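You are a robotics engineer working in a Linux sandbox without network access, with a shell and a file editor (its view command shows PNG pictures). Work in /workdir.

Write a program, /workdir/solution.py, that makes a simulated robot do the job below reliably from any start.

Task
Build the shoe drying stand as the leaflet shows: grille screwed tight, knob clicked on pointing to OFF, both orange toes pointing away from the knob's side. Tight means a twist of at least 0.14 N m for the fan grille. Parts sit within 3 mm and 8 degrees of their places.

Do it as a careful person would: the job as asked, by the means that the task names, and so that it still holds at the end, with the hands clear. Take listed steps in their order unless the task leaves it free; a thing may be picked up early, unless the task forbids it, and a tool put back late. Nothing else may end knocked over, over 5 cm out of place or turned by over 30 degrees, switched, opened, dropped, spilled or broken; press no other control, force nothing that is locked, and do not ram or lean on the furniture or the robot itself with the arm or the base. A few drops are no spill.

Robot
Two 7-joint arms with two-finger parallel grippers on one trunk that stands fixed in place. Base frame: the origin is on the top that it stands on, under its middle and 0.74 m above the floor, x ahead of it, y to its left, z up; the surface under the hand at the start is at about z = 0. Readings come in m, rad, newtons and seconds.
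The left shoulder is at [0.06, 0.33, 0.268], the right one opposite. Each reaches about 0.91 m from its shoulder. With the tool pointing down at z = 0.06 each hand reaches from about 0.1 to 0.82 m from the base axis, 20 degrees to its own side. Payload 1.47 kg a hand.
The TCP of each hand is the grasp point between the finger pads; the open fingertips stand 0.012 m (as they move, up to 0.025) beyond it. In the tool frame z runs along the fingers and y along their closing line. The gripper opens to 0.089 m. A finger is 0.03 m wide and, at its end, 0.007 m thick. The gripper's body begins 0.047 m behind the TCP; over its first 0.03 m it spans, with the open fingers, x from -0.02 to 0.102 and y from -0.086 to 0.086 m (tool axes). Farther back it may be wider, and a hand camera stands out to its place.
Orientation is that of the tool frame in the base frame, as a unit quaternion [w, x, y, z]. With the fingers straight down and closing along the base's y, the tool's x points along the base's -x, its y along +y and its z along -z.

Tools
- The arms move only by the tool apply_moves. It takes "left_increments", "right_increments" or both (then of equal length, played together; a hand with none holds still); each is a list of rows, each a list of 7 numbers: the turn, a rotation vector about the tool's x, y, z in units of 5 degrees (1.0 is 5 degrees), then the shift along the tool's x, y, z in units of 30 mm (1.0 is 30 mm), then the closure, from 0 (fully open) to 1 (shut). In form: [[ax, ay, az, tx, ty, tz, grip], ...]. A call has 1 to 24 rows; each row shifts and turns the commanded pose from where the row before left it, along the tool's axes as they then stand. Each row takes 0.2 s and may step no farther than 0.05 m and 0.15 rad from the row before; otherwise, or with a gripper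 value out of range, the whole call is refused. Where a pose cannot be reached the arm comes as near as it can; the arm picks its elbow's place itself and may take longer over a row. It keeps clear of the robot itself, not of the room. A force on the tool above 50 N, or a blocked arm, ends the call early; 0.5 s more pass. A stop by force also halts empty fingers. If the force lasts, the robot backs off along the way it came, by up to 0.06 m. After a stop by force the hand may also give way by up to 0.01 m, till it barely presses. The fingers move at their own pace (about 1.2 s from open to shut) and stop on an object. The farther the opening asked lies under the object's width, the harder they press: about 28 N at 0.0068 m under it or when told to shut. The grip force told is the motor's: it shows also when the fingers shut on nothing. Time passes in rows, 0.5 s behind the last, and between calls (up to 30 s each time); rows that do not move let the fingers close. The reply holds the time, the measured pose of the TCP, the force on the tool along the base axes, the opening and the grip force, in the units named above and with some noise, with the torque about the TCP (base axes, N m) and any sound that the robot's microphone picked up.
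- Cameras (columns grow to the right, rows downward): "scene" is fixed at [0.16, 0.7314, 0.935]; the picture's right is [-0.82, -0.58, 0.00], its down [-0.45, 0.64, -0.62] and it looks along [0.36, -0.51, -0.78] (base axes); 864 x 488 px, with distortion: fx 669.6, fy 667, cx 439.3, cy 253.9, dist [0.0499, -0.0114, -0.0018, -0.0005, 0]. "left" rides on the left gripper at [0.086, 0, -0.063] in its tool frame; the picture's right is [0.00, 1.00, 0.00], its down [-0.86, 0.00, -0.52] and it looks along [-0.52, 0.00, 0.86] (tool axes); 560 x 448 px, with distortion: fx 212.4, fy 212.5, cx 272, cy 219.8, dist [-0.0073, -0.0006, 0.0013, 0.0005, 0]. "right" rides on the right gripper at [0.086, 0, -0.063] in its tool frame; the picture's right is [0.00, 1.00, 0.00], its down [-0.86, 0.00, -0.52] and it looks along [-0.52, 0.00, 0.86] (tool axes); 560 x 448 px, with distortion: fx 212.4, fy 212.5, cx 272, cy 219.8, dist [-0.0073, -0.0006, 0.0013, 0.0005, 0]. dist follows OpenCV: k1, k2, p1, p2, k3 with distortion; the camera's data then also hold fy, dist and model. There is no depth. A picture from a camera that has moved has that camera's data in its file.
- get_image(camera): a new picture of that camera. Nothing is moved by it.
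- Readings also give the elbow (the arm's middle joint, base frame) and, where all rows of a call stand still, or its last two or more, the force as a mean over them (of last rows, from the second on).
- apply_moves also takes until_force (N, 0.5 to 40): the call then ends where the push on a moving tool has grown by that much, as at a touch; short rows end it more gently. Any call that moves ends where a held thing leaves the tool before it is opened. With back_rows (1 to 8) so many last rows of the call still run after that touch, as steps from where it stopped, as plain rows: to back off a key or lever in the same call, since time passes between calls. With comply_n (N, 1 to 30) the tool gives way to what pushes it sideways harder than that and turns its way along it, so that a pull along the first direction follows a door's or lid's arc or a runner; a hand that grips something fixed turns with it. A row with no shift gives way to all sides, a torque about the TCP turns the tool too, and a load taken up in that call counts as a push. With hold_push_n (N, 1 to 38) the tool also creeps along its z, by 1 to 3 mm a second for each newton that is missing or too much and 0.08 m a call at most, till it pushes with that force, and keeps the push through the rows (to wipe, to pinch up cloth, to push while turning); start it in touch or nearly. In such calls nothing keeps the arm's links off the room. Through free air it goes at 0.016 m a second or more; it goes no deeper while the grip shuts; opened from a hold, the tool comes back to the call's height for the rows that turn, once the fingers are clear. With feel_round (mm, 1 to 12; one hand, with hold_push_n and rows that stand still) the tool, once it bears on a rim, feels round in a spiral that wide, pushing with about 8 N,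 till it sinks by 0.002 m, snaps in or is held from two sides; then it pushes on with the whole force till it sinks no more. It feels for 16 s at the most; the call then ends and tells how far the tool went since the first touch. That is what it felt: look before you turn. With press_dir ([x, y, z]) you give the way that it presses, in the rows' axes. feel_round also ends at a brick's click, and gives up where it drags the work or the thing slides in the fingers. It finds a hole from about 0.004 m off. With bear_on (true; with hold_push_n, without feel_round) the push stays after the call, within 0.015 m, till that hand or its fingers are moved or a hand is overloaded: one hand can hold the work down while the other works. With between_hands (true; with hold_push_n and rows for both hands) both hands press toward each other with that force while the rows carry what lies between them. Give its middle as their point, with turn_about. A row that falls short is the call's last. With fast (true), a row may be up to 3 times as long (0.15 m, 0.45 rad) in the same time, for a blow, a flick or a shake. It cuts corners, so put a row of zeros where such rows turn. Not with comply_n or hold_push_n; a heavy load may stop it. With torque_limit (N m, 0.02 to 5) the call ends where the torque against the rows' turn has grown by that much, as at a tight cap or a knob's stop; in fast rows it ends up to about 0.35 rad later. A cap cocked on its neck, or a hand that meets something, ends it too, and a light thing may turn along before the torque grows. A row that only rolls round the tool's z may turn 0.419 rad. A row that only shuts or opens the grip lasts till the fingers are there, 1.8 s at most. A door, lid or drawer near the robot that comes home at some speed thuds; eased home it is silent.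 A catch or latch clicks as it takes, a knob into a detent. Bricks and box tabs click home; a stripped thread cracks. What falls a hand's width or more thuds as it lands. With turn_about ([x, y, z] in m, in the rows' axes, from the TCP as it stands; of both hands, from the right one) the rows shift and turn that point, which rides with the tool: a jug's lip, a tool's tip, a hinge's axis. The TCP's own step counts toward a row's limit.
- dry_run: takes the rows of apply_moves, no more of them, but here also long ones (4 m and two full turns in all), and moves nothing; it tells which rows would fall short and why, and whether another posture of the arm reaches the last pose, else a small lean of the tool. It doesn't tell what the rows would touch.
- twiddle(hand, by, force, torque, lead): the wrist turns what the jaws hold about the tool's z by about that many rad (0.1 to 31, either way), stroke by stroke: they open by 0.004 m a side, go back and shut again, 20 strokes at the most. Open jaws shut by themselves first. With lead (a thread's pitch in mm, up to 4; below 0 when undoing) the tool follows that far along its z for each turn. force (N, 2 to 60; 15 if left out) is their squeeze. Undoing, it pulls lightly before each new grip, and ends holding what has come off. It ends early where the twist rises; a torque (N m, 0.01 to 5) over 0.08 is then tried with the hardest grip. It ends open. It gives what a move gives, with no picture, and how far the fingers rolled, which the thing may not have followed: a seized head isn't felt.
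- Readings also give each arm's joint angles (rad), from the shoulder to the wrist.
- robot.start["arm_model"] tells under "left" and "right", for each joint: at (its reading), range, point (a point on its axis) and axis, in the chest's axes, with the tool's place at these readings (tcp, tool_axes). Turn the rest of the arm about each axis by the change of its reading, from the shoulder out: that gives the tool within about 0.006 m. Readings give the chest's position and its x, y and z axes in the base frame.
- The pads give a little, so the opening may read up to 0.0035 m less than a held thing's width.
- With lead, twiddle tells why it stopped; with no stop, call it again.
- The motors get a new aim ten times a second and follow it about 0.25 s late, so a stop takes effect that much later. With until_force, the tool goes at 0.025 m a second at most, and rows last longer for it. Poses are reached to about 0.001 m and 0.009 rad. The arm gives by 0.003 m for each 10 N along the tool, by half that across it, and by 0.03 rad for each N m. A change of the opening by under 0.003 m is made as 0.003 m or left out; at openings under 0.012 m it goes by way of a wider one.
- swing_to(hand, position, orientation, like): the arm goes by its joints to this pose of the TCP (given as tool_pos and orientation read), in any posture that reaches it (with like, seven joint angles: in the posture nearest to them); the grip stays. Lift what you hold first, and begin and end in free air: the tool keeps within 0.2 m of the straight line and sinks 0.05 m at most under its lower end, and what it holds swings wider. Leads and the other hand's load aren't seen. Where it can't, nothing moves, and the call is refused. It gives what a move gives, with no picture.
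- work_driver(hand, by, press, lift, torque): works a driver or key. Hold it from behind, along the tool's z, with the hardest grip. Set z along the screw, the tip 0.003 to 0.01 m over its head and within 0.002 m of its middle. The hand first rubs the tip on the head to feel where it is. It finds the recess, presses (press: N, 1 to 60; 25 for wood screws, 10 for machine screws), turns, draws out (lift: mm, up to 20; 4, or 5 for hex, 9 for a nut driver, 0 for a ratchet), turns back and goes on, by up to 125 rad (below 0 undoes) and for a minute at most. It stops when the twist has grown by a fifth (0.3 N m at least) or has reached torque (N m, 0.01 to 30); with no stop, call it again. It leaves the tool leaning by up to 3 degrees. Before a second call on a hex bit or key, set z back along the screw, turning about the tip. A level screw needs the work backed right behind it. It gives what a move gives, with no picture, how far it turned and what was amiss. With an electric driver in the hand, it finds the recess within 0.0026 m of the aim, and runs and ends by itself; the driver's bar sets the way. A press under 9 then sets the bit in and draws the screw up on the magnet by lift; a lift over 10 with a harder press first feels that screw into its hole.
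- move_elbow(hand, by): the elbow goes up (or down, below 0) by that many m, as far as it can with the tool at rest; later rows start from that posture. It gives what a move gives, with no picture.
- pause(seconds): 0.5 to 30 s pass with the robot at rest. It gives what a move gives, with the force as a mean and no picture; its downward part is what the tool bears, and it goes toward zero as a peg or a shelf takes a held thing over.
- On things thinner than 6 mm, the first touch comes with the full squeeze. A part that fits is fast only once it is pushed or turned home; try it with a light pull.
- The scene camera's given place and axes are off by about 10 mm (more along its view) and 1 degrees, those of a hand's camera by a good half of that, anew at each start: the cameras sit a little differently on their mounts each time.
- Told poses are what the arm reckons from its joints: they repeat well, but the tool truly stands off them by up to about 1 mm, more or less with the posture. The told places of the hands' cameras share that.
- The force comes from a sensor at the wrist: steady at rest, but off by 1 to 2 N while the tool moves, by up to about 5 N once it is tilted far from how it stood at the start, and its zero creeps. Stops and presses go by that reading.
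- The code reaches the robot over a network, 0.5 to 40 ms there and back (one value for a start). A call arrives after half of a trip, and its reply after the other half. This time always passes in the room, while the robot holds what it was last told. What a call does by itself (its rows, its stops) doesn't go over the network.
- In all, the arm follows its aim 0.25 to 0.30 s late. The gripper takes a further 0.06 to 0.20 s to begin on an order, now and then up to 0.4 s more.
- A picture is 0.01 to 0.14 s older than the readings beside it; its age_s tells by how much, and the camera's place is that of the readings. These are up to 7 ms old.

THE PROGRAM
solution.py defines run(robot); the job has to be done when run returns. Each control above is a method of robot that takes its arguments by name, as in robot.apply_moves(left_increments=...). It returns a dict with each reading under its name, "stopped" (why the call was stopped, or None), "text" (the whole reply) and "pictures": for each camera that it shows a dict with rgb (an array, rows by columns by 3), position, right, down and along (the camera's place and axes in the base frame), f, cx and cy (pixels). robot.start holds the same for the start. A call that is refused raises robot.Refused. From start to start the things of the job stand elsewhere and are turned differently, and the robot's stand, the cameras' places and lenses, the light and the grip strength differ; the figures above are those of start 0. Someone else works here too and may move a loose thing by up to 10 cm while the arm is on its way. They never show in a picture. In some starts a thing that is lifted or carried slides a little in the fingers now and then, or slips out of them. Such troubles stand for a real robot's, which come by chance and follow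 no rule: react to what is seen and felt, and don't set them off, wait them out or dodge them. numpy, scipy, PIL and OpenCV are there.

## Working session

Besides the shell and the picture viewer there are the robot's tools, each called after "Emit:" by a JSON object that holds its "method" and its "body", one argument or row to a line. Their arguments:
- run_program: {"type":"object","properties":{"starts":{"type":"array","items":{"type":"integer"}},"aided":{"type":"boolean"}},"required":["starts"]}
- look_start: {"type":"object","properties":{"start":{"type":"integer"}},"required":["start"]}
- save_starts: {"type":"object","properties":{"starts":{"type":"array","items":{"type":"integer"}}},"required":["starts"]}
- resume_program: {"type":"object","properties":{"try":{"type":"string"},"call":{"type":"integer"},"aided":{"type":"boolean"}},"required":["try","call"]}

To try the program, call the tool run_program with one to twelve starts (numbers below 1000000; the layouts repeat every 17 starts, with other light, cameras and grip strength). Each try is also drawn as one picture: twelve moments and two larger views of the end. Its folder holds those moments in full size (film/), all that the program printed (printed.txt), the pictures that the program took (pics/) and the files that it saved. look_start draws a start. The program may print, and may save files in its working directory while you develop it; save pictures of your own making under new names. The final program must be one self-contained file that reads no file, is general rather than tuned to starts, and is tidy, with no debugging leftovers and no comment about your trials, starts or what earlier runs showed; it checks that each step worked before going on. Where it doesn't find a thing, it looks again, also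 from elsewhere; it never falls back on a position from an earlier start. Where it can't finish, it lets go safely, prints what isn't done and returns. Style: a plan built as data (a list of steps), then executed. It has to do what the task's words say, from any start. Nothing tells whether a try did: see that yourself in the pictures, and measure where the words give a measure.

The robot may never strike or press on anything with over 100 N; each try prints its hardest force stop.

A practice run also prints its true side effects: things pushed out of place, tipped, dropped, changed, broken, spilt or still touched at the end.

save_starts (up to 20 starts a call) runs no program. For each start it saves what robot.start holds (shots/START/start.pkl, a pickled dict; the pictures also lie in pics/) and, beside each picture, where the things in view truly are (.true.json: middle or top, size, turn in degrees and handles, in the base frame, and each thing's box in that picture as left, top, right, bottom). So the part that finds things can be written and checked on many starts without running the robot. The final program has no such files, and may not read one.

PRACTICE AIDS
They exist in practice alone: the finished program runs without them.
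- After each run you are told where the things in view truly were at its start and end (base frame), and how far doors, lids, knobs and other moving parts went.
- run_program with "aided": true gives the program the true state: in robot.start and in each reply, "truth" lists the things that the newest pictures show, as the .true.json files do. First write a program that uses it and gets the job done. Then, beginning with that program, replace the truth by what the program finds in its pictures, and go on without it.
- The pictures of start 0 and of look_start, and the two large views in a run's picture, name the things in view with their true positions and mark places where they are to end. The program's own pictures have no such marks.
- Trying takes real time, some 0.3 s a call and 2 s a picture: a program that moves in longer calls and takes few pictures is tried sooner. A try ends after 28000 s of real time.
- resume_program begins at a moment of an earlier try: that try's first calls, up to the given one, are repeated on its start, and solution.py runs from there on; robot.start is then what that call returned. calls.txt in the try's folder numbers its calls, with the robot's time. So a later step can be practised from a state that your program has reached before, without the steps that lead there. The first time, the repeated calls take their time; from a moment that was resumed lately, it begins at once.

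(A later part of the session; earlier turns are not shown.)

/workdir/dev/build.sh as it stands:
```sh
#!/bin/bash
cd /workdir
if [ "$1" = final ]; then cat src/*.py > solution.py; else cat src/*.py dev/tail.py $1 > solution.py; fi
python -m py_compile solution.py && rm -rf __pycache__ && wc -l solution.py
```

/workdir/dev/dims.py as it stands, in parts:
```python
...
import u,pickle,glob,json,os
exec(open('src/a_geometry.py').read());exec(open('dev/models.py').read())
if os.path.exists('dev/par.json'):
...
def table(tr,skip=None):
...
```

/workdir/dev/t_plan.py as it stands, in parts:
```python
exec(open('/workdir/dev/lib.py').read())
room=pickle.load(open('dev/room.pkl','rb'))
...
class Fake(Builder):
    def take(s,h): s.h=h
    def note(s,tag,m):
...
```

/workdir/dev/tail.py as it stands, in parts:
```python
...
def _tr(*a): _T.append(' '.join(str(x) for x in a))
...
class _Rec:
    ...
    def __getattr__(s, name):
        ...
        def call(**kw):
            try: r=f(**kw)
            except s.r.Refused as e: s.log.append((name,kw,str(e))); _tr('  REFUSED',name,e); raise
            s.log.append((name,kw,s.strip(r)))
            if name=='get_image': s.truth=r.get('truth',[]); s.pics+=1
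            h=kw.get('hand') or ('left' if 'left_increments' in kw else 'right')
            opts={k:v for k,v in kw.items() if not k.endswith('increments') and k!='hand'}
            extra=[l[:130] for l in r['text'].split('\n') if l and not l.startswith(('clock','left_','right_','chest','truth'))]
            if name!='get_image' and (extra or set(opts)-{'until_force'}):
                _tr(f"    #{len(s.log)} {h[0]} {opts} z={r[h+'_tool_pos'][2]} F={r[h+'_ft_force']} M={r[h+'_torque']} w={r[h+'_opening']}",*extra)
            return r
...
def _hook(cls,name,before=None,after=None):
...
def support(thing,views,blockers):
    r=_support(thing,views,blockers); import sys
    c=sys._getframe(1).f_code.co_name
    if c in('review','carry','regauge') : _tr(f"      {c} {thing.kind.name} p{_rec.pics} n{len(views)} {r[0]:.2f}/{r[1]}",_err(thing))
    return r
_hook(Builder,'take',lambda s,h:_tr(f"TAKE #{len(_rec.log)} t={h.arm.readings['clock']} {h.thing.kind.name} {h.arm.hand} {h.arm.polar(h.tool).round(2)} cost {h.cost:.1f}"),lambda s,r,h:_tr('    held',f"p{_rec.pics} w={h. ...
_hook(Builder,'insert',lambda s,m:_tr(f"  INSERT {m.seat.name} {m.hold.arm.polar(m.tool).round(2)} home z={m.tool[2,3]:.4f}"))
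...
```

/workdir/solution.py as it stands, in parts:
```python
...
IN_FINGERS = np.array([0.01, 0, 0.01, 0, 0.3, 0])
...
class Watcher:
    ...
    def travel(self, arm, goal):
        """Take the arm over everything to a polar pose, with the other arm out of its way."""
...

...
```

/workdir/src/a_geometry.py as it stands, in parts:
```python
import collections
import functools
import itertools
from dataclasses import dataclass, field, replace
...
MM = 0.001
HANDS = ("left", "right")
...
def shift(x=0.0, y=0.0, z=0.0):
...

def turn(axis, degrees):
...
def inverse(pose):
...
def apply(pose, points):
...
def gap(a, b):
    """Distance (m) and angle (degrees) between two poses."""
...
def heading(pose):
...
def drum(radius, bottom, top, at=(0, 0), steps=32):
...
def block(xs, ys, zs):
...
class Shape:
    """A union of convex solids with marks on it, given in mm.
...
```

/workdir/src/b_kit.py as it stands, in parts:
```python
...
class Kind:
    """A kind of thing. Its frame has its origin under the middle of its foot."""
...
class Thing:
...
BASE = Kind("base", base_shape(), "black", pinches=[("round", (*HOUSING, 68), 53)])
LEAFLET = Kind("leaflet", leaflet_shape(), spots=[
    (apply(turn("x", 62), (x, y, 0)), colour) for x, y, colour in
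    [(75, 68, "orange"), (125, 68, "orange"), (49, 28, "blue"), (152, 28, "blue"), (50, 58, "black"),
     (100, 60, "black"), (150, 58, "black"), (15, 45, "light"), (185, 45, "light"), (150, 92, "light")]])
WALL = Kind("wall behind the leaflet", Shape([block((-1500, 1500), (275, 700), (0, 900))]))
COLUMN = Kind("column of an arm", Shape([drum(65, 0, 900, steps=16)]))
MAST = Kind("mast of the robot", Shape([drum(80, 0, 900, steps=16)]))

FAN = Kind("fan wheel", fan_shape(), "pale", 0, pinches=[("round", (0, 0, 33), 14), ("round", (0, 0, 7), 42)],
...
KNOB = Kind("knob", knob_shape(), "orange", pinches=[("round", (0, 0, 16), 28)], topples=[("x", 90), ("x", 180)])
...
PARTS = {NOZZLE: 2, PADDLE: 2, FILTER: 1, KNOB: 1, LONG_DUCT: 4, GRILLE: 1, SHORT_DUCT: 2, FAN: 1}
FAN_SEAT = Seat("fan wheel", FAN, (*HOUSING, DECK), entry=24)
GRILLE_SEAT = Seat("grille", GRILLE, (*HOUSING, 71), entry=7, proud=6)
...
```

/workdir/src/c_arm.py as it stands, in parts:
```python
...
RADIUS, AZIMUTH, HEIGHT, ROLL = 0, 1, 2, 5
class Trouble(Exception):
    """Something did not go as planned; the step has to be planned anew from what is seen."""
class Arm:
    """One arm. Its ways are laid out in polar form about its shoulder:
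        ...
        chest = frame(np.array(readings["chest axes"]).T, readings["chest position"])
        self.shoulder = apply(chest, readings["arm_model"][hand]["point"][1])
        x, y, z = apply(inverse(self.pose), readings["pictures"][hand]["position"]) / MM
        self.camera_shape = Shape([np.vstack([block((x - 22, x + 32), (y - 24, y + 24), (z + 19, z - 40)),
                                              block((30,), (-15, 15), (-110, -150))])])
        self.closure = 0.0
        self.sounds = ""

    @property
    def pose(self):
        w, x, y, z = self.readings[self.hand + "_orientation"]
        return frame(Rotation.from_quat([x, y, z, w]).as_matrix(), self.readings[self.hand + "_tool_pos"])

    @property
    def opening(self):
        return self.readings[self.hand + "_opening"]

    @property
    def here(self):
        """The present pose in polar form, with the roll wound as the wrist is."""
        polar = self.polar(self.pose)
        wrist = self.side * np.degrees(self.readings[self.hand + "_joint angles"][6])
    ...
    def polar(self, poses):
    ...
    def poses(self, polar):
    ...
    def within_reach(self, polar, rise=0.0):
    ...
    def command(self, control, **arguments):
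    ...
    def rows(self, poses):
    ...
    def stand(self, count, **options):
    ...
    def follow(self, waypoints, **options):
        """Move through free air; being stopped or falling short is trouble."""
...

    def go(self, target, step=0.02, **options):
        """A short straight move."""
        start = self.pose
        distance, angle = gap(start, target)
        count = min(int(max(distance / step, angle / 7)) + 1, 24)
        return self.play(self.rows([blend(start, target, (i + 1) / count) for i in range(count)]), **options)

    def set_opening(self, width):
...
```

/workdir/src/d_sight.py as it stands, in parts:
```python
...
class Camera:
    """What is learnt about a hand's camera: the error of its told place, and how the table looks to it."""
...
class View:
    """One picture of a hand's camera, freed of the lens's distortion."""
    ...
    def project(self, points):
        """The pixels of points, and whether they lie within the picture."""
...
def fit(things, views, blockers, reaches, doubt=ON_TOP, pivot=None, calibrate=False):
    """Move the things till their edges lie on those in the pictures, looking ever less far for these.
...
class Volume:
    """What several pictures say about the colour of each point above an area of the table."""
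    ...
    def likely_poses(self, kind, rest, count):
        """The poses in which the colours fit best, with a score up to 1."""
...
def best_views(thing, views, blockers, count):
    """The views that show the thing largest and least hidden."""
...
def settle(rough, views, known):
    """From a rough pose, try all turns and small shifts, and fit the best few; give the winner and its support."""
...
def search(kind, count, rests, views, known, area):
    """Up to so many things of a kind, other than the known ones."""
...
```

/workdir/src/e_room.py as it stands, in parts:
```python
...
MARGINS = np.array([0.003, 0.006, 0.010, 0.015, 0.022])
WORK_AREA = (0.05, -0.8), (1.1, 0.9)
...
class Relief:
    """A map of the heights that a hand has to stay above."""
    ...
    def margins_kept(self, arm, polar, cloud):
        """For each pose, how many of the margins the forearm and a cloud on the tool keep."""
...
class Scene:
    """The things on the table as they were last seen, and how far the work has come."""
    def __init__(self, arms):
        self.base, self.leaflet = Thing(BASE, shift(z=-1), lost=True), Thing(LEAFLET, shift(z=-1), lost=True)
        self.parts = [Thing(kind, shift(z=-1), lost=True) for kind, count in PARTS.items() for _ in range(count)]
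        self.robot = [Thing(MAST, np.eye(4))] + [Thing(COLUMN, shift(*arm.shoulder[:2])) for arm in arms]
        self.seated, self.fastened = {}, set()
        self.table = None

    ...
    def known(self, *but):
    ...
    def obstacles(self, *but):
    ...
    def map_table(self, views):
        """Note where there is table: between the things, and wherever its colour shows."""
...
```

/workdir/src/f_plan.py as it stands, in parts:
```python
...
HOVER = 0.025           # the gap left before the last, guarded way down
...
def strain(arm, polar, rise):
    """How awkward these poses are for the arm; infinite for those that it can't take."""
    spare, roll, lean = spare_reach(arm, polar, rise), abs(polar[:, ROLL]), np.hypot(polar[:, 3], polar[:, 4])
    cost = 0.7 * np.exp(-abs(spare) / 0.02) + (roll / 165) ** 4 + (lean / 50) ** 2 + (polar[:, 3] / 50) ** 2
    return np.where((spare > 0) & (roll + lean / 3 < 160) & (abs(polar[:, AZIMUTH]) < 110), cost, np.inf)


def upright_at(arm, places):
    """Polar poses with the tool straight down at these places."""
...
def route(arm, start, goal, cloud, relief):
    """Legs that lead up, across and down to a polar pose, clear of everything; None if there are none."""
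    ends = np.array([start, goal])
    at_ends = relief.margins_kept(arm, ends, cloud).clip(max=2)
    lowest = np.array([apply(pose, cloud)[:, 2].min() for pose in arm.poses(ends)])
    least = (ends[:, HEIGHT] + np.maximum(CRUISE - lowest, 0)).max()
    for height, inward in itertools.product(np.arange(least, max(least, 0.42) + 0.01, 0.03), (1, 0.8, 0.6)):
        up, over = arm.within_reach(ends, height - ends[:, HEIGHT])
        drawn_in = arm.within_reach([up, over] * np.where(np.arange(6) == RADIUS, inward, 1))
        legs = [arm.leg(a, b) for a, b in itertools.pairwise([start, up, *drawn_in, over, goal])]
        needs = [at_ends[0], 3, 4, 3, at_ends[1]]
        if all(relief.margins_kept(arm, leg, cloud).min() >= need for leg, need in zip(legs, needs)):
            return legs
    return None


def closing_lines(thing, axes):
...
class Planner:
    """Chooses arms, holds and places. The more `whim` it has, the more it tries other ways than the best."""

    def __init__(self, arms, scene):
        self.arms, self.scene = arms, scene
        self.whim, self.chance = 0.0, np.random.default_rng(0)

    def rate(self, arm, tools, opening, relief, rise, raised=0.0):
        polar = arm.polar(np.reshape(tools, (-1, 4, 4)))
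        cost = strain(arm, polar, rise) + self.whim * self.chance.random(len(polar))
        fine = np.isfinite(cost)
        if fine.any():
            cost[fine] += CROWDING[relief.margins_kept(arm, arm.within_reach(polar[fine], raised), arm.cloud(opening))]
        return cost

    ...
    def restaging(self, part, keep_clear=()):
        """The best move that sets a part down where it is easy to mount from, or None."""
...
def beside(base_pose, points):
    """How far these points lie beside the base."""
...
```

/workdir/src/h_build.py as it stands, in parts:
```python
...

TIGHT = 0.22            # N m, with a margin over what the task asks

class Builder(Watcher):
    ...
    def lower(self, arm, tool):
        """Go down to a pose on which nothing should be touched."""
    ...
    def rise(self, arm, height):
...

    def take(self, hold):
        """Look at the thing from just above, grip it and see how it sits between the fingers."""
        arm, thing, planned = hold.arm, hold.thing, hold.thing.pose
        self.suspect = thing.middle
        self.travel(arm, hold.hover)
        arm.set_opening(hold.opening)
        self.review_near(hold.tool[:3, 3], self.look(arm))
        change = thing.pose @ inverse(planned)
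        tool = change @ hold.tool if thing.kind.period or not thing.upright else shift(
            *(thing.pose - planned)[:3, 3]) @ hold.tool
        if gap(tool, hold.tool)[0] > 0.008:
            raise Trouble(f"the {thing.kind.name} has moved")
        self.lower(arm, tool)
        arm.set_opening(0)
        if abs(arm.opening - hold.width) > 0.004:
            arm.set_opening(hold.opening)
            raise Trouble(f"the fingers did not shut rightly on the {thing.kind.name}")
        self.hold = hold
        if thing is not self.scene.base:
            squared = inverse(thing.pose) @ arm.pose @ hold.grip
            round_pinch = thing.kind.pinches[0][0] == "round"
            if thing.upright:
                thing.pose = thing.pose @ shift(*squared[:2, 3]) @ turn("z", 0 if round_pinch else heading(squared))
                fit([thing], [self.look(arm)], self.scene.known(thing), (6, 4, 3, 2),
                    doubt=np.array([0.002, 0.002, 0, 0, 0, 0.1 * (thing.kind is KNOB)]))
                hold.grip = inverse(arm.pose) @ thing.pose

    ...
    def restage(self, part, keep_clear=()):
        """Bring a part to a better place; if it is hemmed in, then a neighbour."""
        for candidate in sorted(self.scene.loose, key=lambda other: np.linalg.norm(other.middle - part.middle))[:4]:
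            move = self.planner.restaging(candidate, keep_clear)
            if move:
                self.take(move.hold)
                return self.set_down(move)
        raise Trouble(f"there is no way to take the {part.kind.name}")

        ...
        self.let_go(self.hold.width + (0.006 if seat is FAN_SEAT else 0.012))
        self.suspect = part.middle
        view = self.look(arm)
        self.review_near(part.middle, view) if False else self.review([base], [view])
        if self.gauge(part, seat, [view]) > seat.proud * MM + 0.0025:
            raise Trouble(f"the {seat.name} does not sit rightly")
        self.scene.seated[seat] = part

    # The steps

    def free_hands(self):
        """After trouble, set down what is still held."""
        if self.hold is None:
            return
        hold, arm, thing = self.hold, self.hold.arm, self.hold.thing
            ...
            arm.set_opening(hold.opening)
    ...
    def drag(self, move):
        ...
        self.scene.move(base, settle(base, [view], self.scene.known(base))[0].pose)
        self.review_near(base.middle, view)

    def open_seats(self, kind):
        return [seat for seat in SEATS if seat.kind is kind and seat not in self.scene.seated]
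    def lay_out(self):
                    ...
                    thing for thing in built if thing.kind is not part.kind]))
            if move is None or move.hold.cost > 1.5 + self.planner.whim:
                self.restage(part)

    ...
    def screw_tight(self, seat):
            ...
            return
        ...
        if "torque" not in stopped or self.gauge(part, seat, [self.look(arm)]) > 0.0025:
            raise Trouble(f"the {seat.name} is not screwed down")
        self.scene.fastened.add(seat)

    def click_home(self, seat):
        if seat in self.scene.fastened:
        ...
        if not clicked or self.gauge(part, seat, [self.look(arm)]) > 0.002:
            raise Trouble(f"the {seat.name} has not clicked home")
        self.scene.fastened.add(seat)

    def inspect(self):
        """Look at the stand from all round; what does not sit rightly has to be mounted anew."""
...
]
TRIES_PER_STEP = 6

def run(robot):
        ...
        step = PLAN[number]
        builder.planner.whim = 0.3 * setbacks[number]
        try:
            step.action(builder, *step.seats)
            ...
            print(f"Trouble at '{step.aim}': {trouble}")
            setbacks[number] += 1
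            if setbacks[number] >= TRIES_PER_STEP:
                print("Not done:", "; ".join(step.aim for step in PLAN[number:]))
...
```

View /workdir/runs/013_start0/film.png

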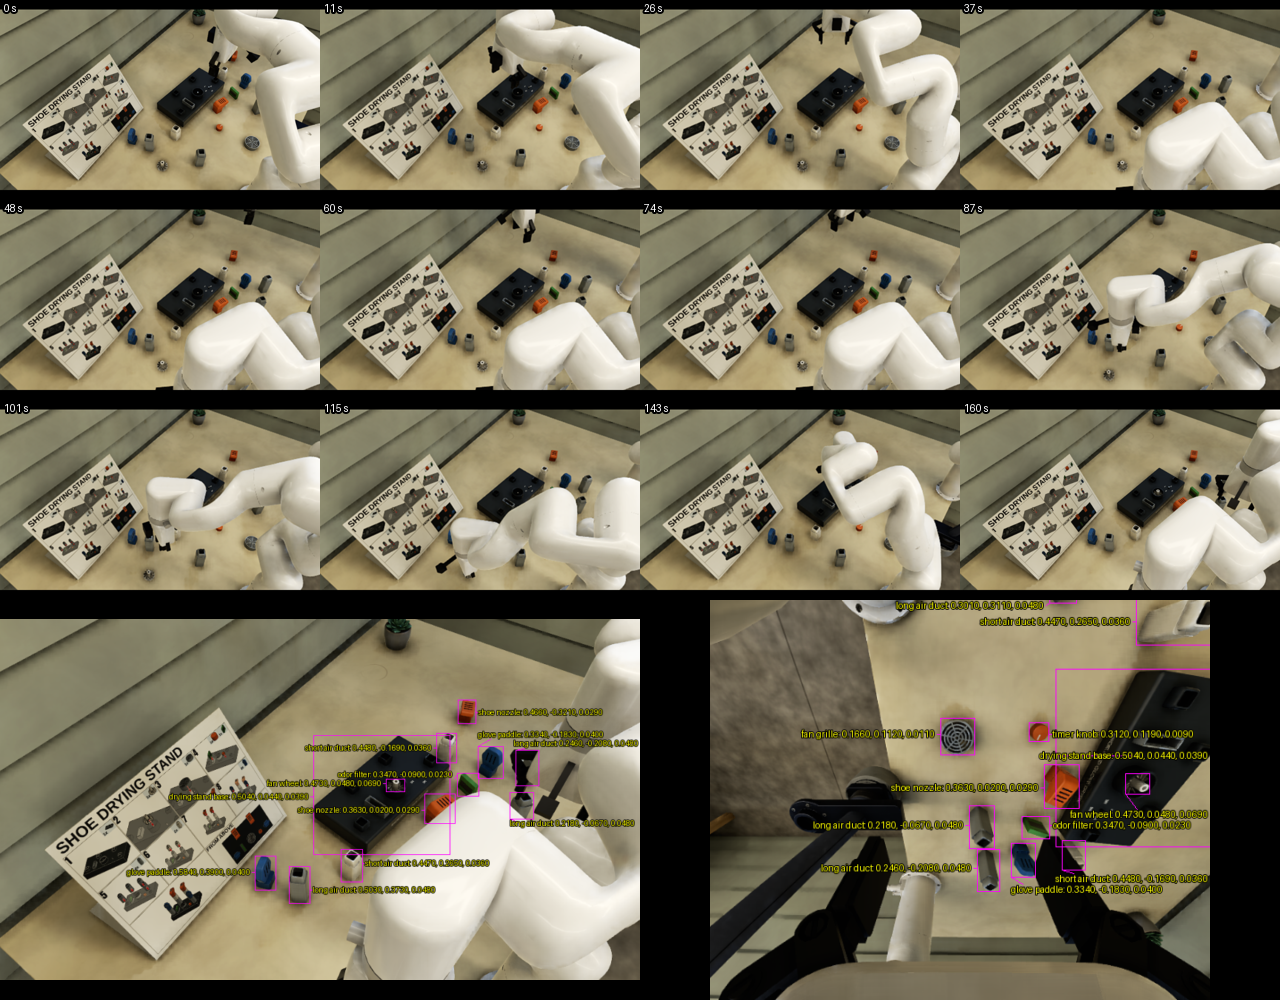

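```bash
cd /workdir && python - <<'EOF'
def sub(p,*pairs):
    s=open(p).read()
    for a,b in pairs:
        assert s.count(a)==1,(p,s.count(a),a)
        s=s.replace(a,b)
    open(p,'w').write(s)
open('dev/sub.py','w').write('''def sub(p,*pairs):
    p='/workdir/'+p;s=open(p).read()
    for a,b in pairs:
        assert s.count(a)==1,(p,s.count(a),a)
        s=s.replace(a,b)
    open(p,'w').write(s)
''')
sub('src/b_kit.py',('''COLUMN = Kind("column of an arm", Shape([drum(65, 0, 900, steps=16)]))
MAST = Kind("mast of the robot", Shape([drum(80, 0, 900, steps=16)]))
''','''COLUMN = Kind("column of the robot", Shape([drum(65, 0, 900, steps=16)]))
'''))
sub('src/e_room.py',('''[Thing(MAST, np.eye(4))] + [Thing(COLUMN, shift(*arm.shoulder[:2])) for arm in arms]''','''[Thing(COLUMN, np.eye(4))] + [Thing(COLUMN, shift(*arm.shoulder[:2])) for arm in arms]'''),
('''    @property
    def loose(self):''','''    @property
    def lost(self):
        return [thing for thing in self.things if thing.lost]

    @property
    def loose(self):'''))
sub('src/c_arm.py',('''    def go(self, target''','''    def could_follow(self, legs):
        """Ask the robot whether it could take these legs one after the other."""
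        marks = np.vstack([leg[::-8][::-1] for leg in legs])[-24:]
        reply = self.robot.dry_run(**{self.hand + "_increments": self.rows(list(self.poses(marks)))})
        return "fall short" not in reply["text"]

    def go(self, target'''))
sub('src/f_plan.py',
('''    cost = 0.7 * np.exp(-abs(spare) / 0.02) + (roll / 165) ** 4 + (lean / 50) ** 2 + (polar[:, 3] / 50) ** 2
''','''    azimuth = np.radians(arm.side * polar[:, AZIMUTH])
    from_other_arm = np.hypot(polar[:, RADIUS] * np.cos(azimuth),
                              polar[:, RADIUS] * np.sin(azimuth) + 2 * abs(arm.shoulder[1]))
    cost = (0.7 * np.exp(-abs(spare) / 0.02) + (roll / 165) ** 4 + (lean / 50) ** 2 + (polar[:, 3] / 50) ** 2
            + 8 * np.maximum(0.36 - from_other_arm, 0))
'''),
('''    ends = np.array([start, goal])
    at_ends = relief.margins_kept(arm, ends, cloud).clip(max=2)
''','''    ends = np.array([start, goal])
    at_ends = relief.margins_kept(arm, ends, cloud).clip(max=2)
    level = np.array([1, 0.007, 0, 0.002, 0.002, 0.002])       # metres of sideways travel for each polar unit
'''),
('''        legs = [arm.leg(a, b) for a, b in itertools.pairwise([start, up, *drawn_in, over, goal])]
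        needs = [at_ends[0], 3, 4, 3, at_ends[1]]
        if all(relief.margins_kept(arm, leg, cloud).min() >= need for leg, need in zip(legs, needs)):
            return legs
''','''        legs = [arm.leg(a, b) for a, b in itertools.pairwise([start, up, *drawn_in, over, goal])
                if abs(a - b) @ level + abs(a - b)[HEIGHT] > 0.002] or [goal[None]]
        way = np.vstack(legs)
        needs = (at_ends + abs(way[:, None] - ends) @ level // 0.03).min(1).clip(max=4)
        if (relief.margins_kept(arm, way, cloud) >= needs).all():
            return legs
'''),
('''    """Chooses arms, holds and places. The more `whim` it has, the more it tries other ways than the best."""
''','''    """Chooses arms, holds and places."""
'''),
('''        self.whim, self.chance = 0.0, np.random.default_rng(0)
''','''        self.shunned = {arm: [] for arm in arms}

    def shun(self, arm, tool):
        """Note a pose that did not work, so that others are preferred."""
        self.shunned[arm].append(arm.polar(tool))
'''),
('''        cost = strain(arm, polar, rise) + self.whim * self.chance.random(len(polar))
''','''        cost = strain(arm, polar, rise)
        for failed in self.shunned[arm]:
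            nearness = np.exp(-((polar - failed) / [0.05, 6, 0.03, 25, 25, 50]) ** 2)
            cost += 0.5 * nearness[:, :3].prod(1) + 2 * nearness.prod(1)
'''))
sub('dev/tail.py',("not l.startswith(('clock','left_','right_','chest','truth'))","not l.startswith(('clock','left_','right_','chest','truth','left joints','right joints','every row'))"),
("""            if name!='get_image' and""","""            if name=='dry_run':
                if extra: _tr('    dry',*extra[:1])
            elif name!='get_image' and"""),
("extra=[l[:130]","extra=[l[:130].replace('the force on the tool changed by as much as was asked; the commanded pose now','force').split(' lies ')[0]"),
("_hook(Builder,'take',lambda s,h:","_hook(Builder,'take',lambda s,h,*a:"),("lambda s,r,h:_tr('    held'","lambda s,r,h,*a:_tr('    held'"),
("""    if c in('review','carry','regauge') : _tr(""","""    if c=='review' and (r[0]>.42 or r[1]<50): pass
    elif c in('review','carry','regauge') : _tr("""))
EOF
cat > src/g_watch.py <<'EOF'


# ---------------------------------------------------------------- keeping track of things

IN_SEAT = np.array([0.001, 0.001, 0.01, 0, 0, 0.1])
SURVEY = [(0.40, -25, 0.34, -150), (0.40, -15, 0.34, -90), (0.38, -15, 0.34, -10), (0.40, -35, 0.34, 60),
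          (0.44, -35, 0.34, 145), (0.56, -35, 0.33, 100), (0.56, -30, 0.33, -140)]     # for the left arm
PARKED = (0.3, 65, 0.36)


class Watcher:
    """Moves the arms about, takes pictures and keeps the scene up to date."""

    def __init__(self, robot):
        readings = dict(robot.start)
        self.arms = [Arm(robot, hand, readings) for hand in HANDS]
        self.cameras = {arm: Camera() for arm in self.arms}
        self.scene = Scene(self.arms)
        self.hold = None        # how a thing is held just now
        self.suspect = None     # a place that has to be looked at before the work goes on

    def way(self, arm, start, goal, hold):
        cloud = hold.cloud if hold else arm.cloud(arm.opening)
        legs = route(arm, start, goal, cloud, Relief(self.scene.obstacles(hold and hold.thing)))
        if legs is None:
            raise Trouble(f"no free way for the {arm.hand} arm")
        return legs

    def steer(self, arm, goal):
        for leg in self.way(arm, arm.here, goal, self.hold if self.hold and self.hold.arm is arm else None):
            arm.follow(leg)

    def park(self, arm):
        radius, azimuth, height = PARKED
        goal = np.array([radius, arm.side * azimuth, height, 0, 0, np.clip(arm.here[ROLL], -120, 120)])
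        if gap(arm.pose, arm.poses(goal))[0] > 0.02:
            self.steer(arm, goal)

    def make_room_for(self, arm):
        for other in self.arms:
            if other is not arm:
                self.park(other)

    def look(self, arm):
        return View(arm.command("get_image", camera=arm.hand)["pictures"][arm.hand], arm, self.cameras[arm])

    def look_from(self, arm, stations):
        """A picture from each station, or from as near to it as the arm gets."""
        self.make_room_for(arm)
        views = []
        for station in stations:
            with contextlib.suppress(Trouble):
                self.steer(arm, station)
            views.append(self.look(arm))
        return views

    def look_at(self, place, height=0.2):
        """Pictures of a place from all round."""
        arm = min(self.arms, key=lambda arm: upright_at(arm, place)[RADIUS])
        rolls = np.array([-135, -45, 45, 135]) * (1 if arm.here[ROLL] < 0 else -1)
        stations = upright_at(arm, place * [1, 1, 0] + [0, 0, height]) + np.outer(rolls, np.eye(6)[ROLL])
        stations[:, [RADIUS, AZIMUTH]] = stations[:, [RADIUS, AZIMUTH]].clip([0.28, -80], [1, 80])
        relief = Relief(self.scene.obstacles())
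        for _ in range(7):
            cramped = relief.margins_kept(arm, stations, arm.cloud(arm.opening)) < len(MARGINS)
            stations = arm.within_reach(stations, 0.025 * cramped)
        return self.look_from(arm, stations)

    def survey(self):
        """Pictures of the whole table with both cameras."""
        views = []
        for arm in self.arms:
            new = self.look_from(arm, [np.array([radius, arm.side * azimuth, height, 0, 0, arm.side * roll])
                                       for radius, azimuth, height, roll in SURVEY])
            self.cameras[arm].table_colour = np.median([view.rgb[:220:4, ::4] for view in new], axis=(0, 1, 2))
            views += new
        return views

    def review(self, things, views):
        """Fit the things anew where the pictures show them well; those that are not there count as lost."""
        for thing in things:
            others, trial = self.scene.known(thing), Thing(thing.kind, thing.pose)
            shown = best_views(trial, views, others, 5)
            if shown:
                fit([trial], shown, others, (7, 5, 3, 2))
                share, count = support(trial, shown, others)
                if count > 50 and share > (0.45 if thing.lost else 0.3):
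                    self.scene.move(thing, trial.pose)
                elif count > 50:
                    thing.lost = True

    def review_near(self, place, view):
        """Make sure that all round a place still stands as it is known."""
        near = [part for part in self.scene.loose if np.linalg.norm((part.middle - place)[:2]) < 0.16
                and not (self.hold and self.hold.thing is part)]
        if beside(self.scene.base.pose, place) < 0.12:
            near.insert(0, self.scene.base)
        self.review(near, [view])
        for thing in self.scene.lost:
            self.suspect = thing.middle
            raise Trouble(f"the {thing.kind.name} is not where it was")

    def find_base(self, views, calibrate):
        seed = Volume(views, [], WORK_AREA, 0.008).likely_poses(BASE, np.eye(4), 1)[0][1]
        trial = settle(Thing(BASE, seed), views, [])[0]
        fit([trial], views, [], (12, 10, 8, 6, 4), calibrate=calibrate)
        trial = settle(trial, views, [])[0]
        fit([trial], views, [], (6, 4, 3, 2.5), calibrate=calibrate)
        if support(trial, views, [])[0] > 0.35:
            self.scene.move(self.scene.base, trial.pose)

    def find_lost(self, views, toppled):
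        for kind in [LEAFLET, *PARTS]:
            lost = [thing for thing in self.scene.lost if thing.kind is kind]
            if lost:
                rests = kind.rests if toppled and kind is not LEAFLET else [np.eye(4)]
                for thing, found in zip(lost, search(kind, len(lost), rests, views, self.scene.known(), WORK_AREA)):
                    self.scene.move(thing, found.pose)

    def get_bearings(self):
        """Find everything for the first time, and learn from it how the cameras sit on the hands."""
        scene, views = self.scene, self.survey()
        self.find_base(views, calibrate=True)
        if scene.base.lost:
            raise Trouble("the base is not to be seen")
        for _ in range(2):
            self.find_lost(views, toppled=False)
            fit(scene.known(scene.leaflet), views, scene.known(), (3, 2.5, 2), calibrate=True)
        scene.map_table(views)

    def update(self, views):
        scene = self.scene
        self.review([scene.base], views)
        if scene.base.lost:
            self.find_base(views, calibrate=False)
        self.review([part for part in scene.parts if part not in scene.seated.values()], views)
        self.find_lost(views, toppled=True)

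    def take_stock(self):
        """Know where everything is: look where the last trouble arose, then all over, then closely all over."""
        if self.scene.table is None:
            self.get_bearings()
        if self.suspect is not None:
            self.update(self.look_at(self.suspect))
            self.suspect = None
        if self.scene.lost:
            self.update(self.survey())
        for place in block((0.35, 0.65), (0.4, 0.13, -0.13, -0.4), [0]):
            if self.scene.lost:
                self.update(self.look_at(place))
        for thing in self.scene.lost:
            raise Trouble(f"the {thing.kind.name} is not to be seen")

    def gauge(self, part, seat, views):
        """Find how a part sits in its seat; tell by how much it stands too high, or inf if it is not rightly in."""
        home, others = seat.pose(self.scene.base), self.scene.known(part)
        yaw, period = heading(inverse(home) @ part.pose), part.kind.period
        square = home @ turn("z", round(yaw / period) * period if period else yaw)
        trials = [Thing(part.kind, shift(z=height * MM) @ square) for height in np.linspace(0, seat.entry, 4)]
        for trial in trials:
            fit([trial], views, others, (5, 3, 2), doubt=IN_SEAT)
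        shares = [support(trial, views, others)[0] for trial in trials]
        part.pose, part.lost = trials[np.argmax(shares)].pose, max(shares) < 0.3
        error = inverse(square) @ part.pose
        rightly_in = np.hypot(*error[:2, 3]) < 0.003 and (abs(heading(error)) < 6 or not period)
        return error[2, 3] if rightly_in and not part.lost else np.inf
EOF
python - <<'EOF'
import sys;sys.path.insert(0,'/workdir/dev')
from sub import sub
sub('src/a_geometry.py',('import collections\n','import collections\nimport contextlib\n'))
s=open('/workdir/src/h_build.py').read()
a=s.index('    def take(self, hold):');b=s.index('    # The steps')
s=s[:a]+'''    def rehearse(self, hold, move):
        """Make sure by a dry run that the arm gets to the hold, and on to the end of the move."""
        arm, legs, start = hold.arm, [], hold.arm.here
        for stage, load in [(hold, None), (move, hold)][:2 if move else 1]:
            legs += [*self.way(arm, start, stage.hover, load), arm.polar(stage.tool)[None]]
            start = arm.within_reach(arm.polar(stage.tool), 0.02)
            if not arm.could_follow(legs):
                self.planner.shun(arm, stage.tool)
                raise Trouble(f"the {arm.hand} arm would be in the robot's own way")

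    def approach(self, hold, opening):
        """Look at a thing from just above; give the pose in which to take it."""
        arm, thing, planned = hold.arm, hold.thing, hold.thing.pose
        self.suspect = thing.middle
        self.steer(arm, hold.hover)
        arm.set_opening(opening)
        self.review_near(hold.tool[:3, 3], self.look(arm))
        if thing.upright and not thing.kind.period:
            tool = shift(*(thing.pose - planned)[:3, 3]) @ hold.tool
        else:
            tool = thing.pose @ inverse(planned) @ hold.tool
        if gap(tool, hold.tool)[0] > 0.008:
            raise Trouble(f"the {thing.kind.name} has moved")
        return tool

    def take(self, hold, move=None):
        """Grip a thing and see how it sits between the fingers."""
        arm, thing = hold.arm, hold.thing
        self.make_room_for(arm)
        self.rehearse(hold, move)
        tool = self.approach(hold, hold.opening)
        try:
            self.lower(arm, tool)
            arm.set_opening(0)
            if abs(arm.opening - hold.width) > 0.004:
                raise Trouble(f"the fingers did not shut rightly on the {thing.kind.name}")
        except Trouble:
            arm.set_opening(hold.opening)
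            self.planner.shun(arm, tool)
            raise
        self.hold = hold
        if thing.upright and thing is not self.scene.base:
            squared = inverse(thing.pose) @ arm.pose @ hold.grip
            round_pinch = thing.kind.pinches[0][0] == "round"
            thing.pose = thing.pose @ shift(*squared[:2, 3]) @ turn("z", 0 if round_pinch else heading(squared))
            fit([thing], [self.look(arm)], self.scene.known(thing), (6, 4, 3, 2),
                doubt=np.array([0.002, 0.002, 0, 0, 0, 0.1 * (thing.kind is KNOB)]))
            hold.grip = inverse(arm.pose) @ thing.pose

    def regauge(self, view):
        """See whether the held part has slid in the fingers."""
        hold, arm, part = self.hold, self.hold.arm, self.hold.thing
        part.pose = arm.pose @ hold.grip
        slid = Thing(part.kind, part.pose)
        fit([slid], [view], [], (12, 9, 6, 4, 3, 2), doubt=IN_FINGERS, pivot=arm.pose @ shift(z=0.014))
        before, after = (view.project(apply(thing.pose, part.kind.shape.points))[0] for thing in (part, slid))
        gain = support(slid, [view], [])[0] - support(part, [view], [])[0]
        if np.linalg.norm(after - before, axis=1).mean() > 1.5 and gain > 0.1:
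            part.pose, hold.grip = slid.pose, inverse(arm.pose) @ slid.pose

    def carry(self, move):
        """Bring the held part over its goal, and look at both."""
        hold, arm = self.hold, self.hold.arm
        self.rise(arm, 0.02)
        self.steer(arm, move.hover)
        if abs(arm.opening - hold.width) > 0.004:
            raise Trouble(f"the {hold.thing.kind.name} slipped out")
        view = self.look(arm)
        self.regauge(view)
        self.review_near(move.goal[:3, 3], view)
        return view

    def let_go(self, opening):
        arm, part = self.hold.arm, self.hold.thing
        part.pose = arm.pose @ self.hold.grip
        arm.set_opening(opening)
        self.hold, self.suspect = None, part.middle
        self.rise(arm, part.top - apply(arm.pose, arm.cloud(opening))[:, 2].min() + HOVER)

    def set_down(self, move):
        """Stand the held part on the table."""
        arm, part = self.hold.arm, self.hold.thing
        self.carry(move)
        self.lower(arm, shift(z=0.008) @ move.tool)
        arm.go(shift(z=-0.004) @ move.tool, 0.002, until_force=3)
        self.let_go(self.hold.opening)
        part.pose = shift(*(part.pose - move.goal)[:2, 3]) @ move.goal
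        self.review_near(part.middle, self.look(arm))
        self.suspect = None

    def restage(self, part, keep_clear=()):
        """Bring a part to a better place; if it is hemmed in, then a neighbour."""
        for candidate in sorted(self.scene.loose, key=lambda other: np.linalg.norm(other.middle - part.middle))[:4]:
            move = self.planner.restaging(candidate, keep_clear)
            if move:
                self.take(move.hold, move)
                return self.set_down(move)
        raise Trouble(f"there is no way to take the {part.kind.name}")

    def insert(self, move):
        """Lower the held part into its seat, feel for the seat if it meets the rim, and push it home."""
        arm, part, seat, scene = self.hold.arm, self.hold.thing, move.seat, self.scene
        in_base = inverse(scene.base.pose) @ move.goal
        view = self.carry(move)
        move.goal = scene.base.pose @ in_base
        if seat.on:
            below = scene.seated[seat.on]
            fit([below], [view], scene.known(below), (4, 3, 2), doubt=np.array([0.001, 0.001, 0, 0, 0, 0]))
            move.goal[:2, 3] = below.pose[:2, 3]

        def stands_high():
            return (arm.pose - move.tool)[2, 3] > (seat.proud + 4) * MM

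        arm.sounds = ""
        self.lower(arm, shift(z=(seat.entry + 6) * MM) @ move.tool)
        arm.go(shift(z=(seat.proud - 1) * MM) @ move.tool, 0.002, until_force=6)
        if seat is not GRILLE_SEAT:
            arm.stand(14 if stands_high() else 5, hold_push_n=10, comply_n=2)
            if stands_high():
                arm.stand(3, hold_push_n=14, feel_round=4)
                arm.stand(8, hold_push_n=16, comply_n=2)
        if stands_high():
            self.planner.shun(arm, move.tool)
            raise Trouble(f"the {seat.name} does not go in")
        self.let_go(self.hold.width + (0.006 if seat is FAN_SEAT else 0.012))
        view = self.look(arm)
        self.review([scene.base], [view])
        if self.gauge(part, seat, [view]) > (seat.proud + 2.5) * MM:
            raise Trouble(f"the {seat.name} does not sit rightly")
        scene.seated[seat], self.suspect = part, None

'''+s[b:]
open('/workdir/src/h_build.py','w').write(s)
sub('src/h_build.py',
("TIGHT = 0.22 ","IN_FINGERS = np.array([0.0005, 0, 0.01, 0, 0.3, 0])\nTIGHT = 0.22 "),
("""        self.take(move.hold)
        arm.go(shift(*offset)""","""        self.take(move.hold)
        arm.go(shift(*offset)"""),
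("""        self.review_near(base.middle, view)
""","""        self.review_near(base.middle, view)
        self.suspect = None
"""),
("move.hold.cost > 1.5 + self.planner.whim","move.hold.cost > 1.5"),
("""                self.take(move.hold)
                self.insert(move)""","""                self.take(move.hold, move)
                self.insert(move)"""),
("""        self.travel(arm, hold.hover)
        arm.set_opening(0)
        self.review_near(part.middle, self.look(arm))
""","""        self.make_room_for(arm)
        self.approach(hold, 0)
"""),
("""screwed down")
        self.scene.fastened.add(seat)
""","""screwed down")
        self.scene.fastened.add(seat)
        self.suspect = None
"""),
("""clicked home")
        self.scene.fastened.add(seat)
""","""clicked home")
        self.scene.fastened.add(seat)
        self.suspect = None
"""),
("        builder.planner.whim = 0.3 * setbacks[number]\n",""),
("""            setbacks[number] += 1
            if setbacks[number] >= TRIES_PER_STEP:""","""            progress = number, len(builder.scene.seated)
            setbacks[progress] += 1
            if setbacks[progress] >= TRIES_PER_STEP:"""),
("TRIES_PER_STEP = 6","TRIES_PER_STEP = 8"))
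sub('dev/t_plan.py',("def take(s,h): s.h=h","def take(s,h,m=None): s.h=h"))
EOF
python dev/t_plan.py | grep -E "==|TROUBLE" | cut -c1-60 | paste - - - ; dev/build.sh
```

```text
== layout 0 2.0s 14 max mount cost 1.2	== layout 1 1.9s 14 max mount cost 1.2	== layout 2 1.8s 14 max mount cost 1.2
== layout 3 1.4s 14 max mount cost 1.2	== layout 4 7.0s 14 max mount cost 1.2	== layout 5 4.2s 14 max mount cost 1.3
== layout 6 5.7s 14 max mount cost 1.2	== layout 7 3.2s 14 max mount cost 1.5	== layout 8 5.6s 14 max mount cost 1.5
== layout 9 1.8s 14 max mount cost 1.4	== layout 10 5.4s 14 max mount cost 1.2	== layout 11 7.3s 14 max mount cost 1.8
== layout 12 9.2s 14 max mount cost 1.6	== layout 13 6.3s 14 max mount cost 1.2	== layout 14 7.4s 14 max mount cost 1.4
== layout 15 6.2s 14 max mount cost 1.2	== layout 16 7.8s 14 max mount cost 1.2	
1778 solution.py
```

Emit:
{"method": "run_program", "body": {
  "starts": [0],
  "aided": true
}}

```text
start 0: the program ran to its end; ended at 647 s after 398 calls; force stops 0; side effects: sd duct1 is still touched; picture: runs/014_start0/film.png
truly, at the start (base frame, m): drying stand base middle [0.504, 0.044, 0.039], turned -97.0 degrees; long air duct middle [0.301, 0.311, 0.048], turned 38.0 degrees; long air duct middle [0.218, -0.067, 0.048], turned 143.0 degrees; long air duct middle [0.503, 0.373, 0.048], turned -61.0 degrees; long air duct middle [0.246, -0.208, 0.048], turned 141.0 degrees; short air duct middle [0.447, 0.265, 0.036], turned 178.0 degrees; shoe nozzle middle [0.363, 0.02, 0.029], turned 158.0 degrees; glove paddle middle [0.584, 0.39, 0.04], turned -71.0 degrees; short air duct middle [0.448, -0.169, 0.036], turned -86.0 degrees; shoe nozzle middle [0.466, -0.321, 0.029], turned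 21.0 degrees; glove paddle middle [0.334, -0.183, 0.04], turned -9.0 degrees; fan wheel middle [0.412, 0.41, 0.017], turned 48.0 degrees; odor filter middle [0.347, -0.09, 0.023], turned 68.0 degrees; fan grille middle [0.166, 0.112, 0.011], turned 49.0 degrees; timer knob middle [0.312, 0.119, 0.009], turned 160.0 degrees
truly, at the end (base frame, m): drying stand base middle [0.504, 0.044, 0.039], turned -97.0 degrees; long air duct middle [0.301, 0.311, 0.048], turned 38.0 degrees; long air duct middle [0.228, 0.003, 0.085], turned 147.0 degrees; long air duct middle [0.481, 0.179, 0.1], turned -97.0 degrees; long air duct middle [0.246, -0.208, 0.048], turned 141.0 degrees; short air duct middle [0.447, 0.265, 0.036], turned 178.0 degrees; shoe nozzle middle [0.363, 0.02, 0.029], turned 158.0 degrees; glove paddle middle [0.584, 0.39, 0.04], turned -71.0 degrees; short air duct middle [0.448, -0.169, 0.036], turned -86.0 degrees; shoe nozzle middle [0.466, -0.321, 0.029], turned 21.0 degrees; glove paddle middle [0.334, -0.183, 0.04], turned -9.0 degrees; fan wheel middle [0.473, 0.048, 0.069], turned 4.0 degrees; odor filter middle [0.478, 0.12, 0.077], turned 83.0 degrees; fan grille middle [0.472, 0.048, 0.082], turned 91.0 degrees; timer knob middle [0.451, -0.019, 0.061], turned -87.0 degrees
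Trouble at 'set the knob on its shaft, pointing to OFF': the left arm did not get there: it fell short
Trouble at 'set the knob on its shaft, pointing to OFF': the left arm did not get there: it fell short
Trouble at 'click the knob on': the right arm did not get there: it fell short
Trouble at 'put the filter in its slot': the left arm did not get there: it fell short
Trouble at 'put the filter in its slot': the left arm did not get there: it fell short
Trouble at 'put the long ducts on the base': the right arm did not get there: stopped in row 3 (right hand): the force on the tool changed by as much as was asked; the commanded pose now lies on the row's line, as far along as the tool got
Trouble at 'have both hands free': the long duct is not where it was
Trouble at 'put the long ducts on the base': the base is not where it was
Trouble at 'have both hands free': the base is not where it was
Trouble at 'have both hands free': the base is not where it was
Trouble at 'have both hands free': the base is not where it was
Trouble at 'have both hands free': the base is not where it was
Trouble at 'have both hands free': the base is not where it was
Trouble at 'have both hands free': the base is not where it was
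Trouble at 'have both hands free': the base is not where it was
Not done: have both hands free; find the base and all parts; have the base within reach; lay out the parts that are hard to get at; put the fan wheel on its pin; set the grille on the housing; screw the grille tight; set the knob on its shaft, pointing to OFF; click the knob on; put the filter in its slot; put the long ducts on the base; put the short ducts on the rear long ducts; put the nozzles on the short ducts, toes away from the knob's side; put the paddles on the front long ducts; check the stand; take the hands away
cpu 23s calls 398 pics 91
```

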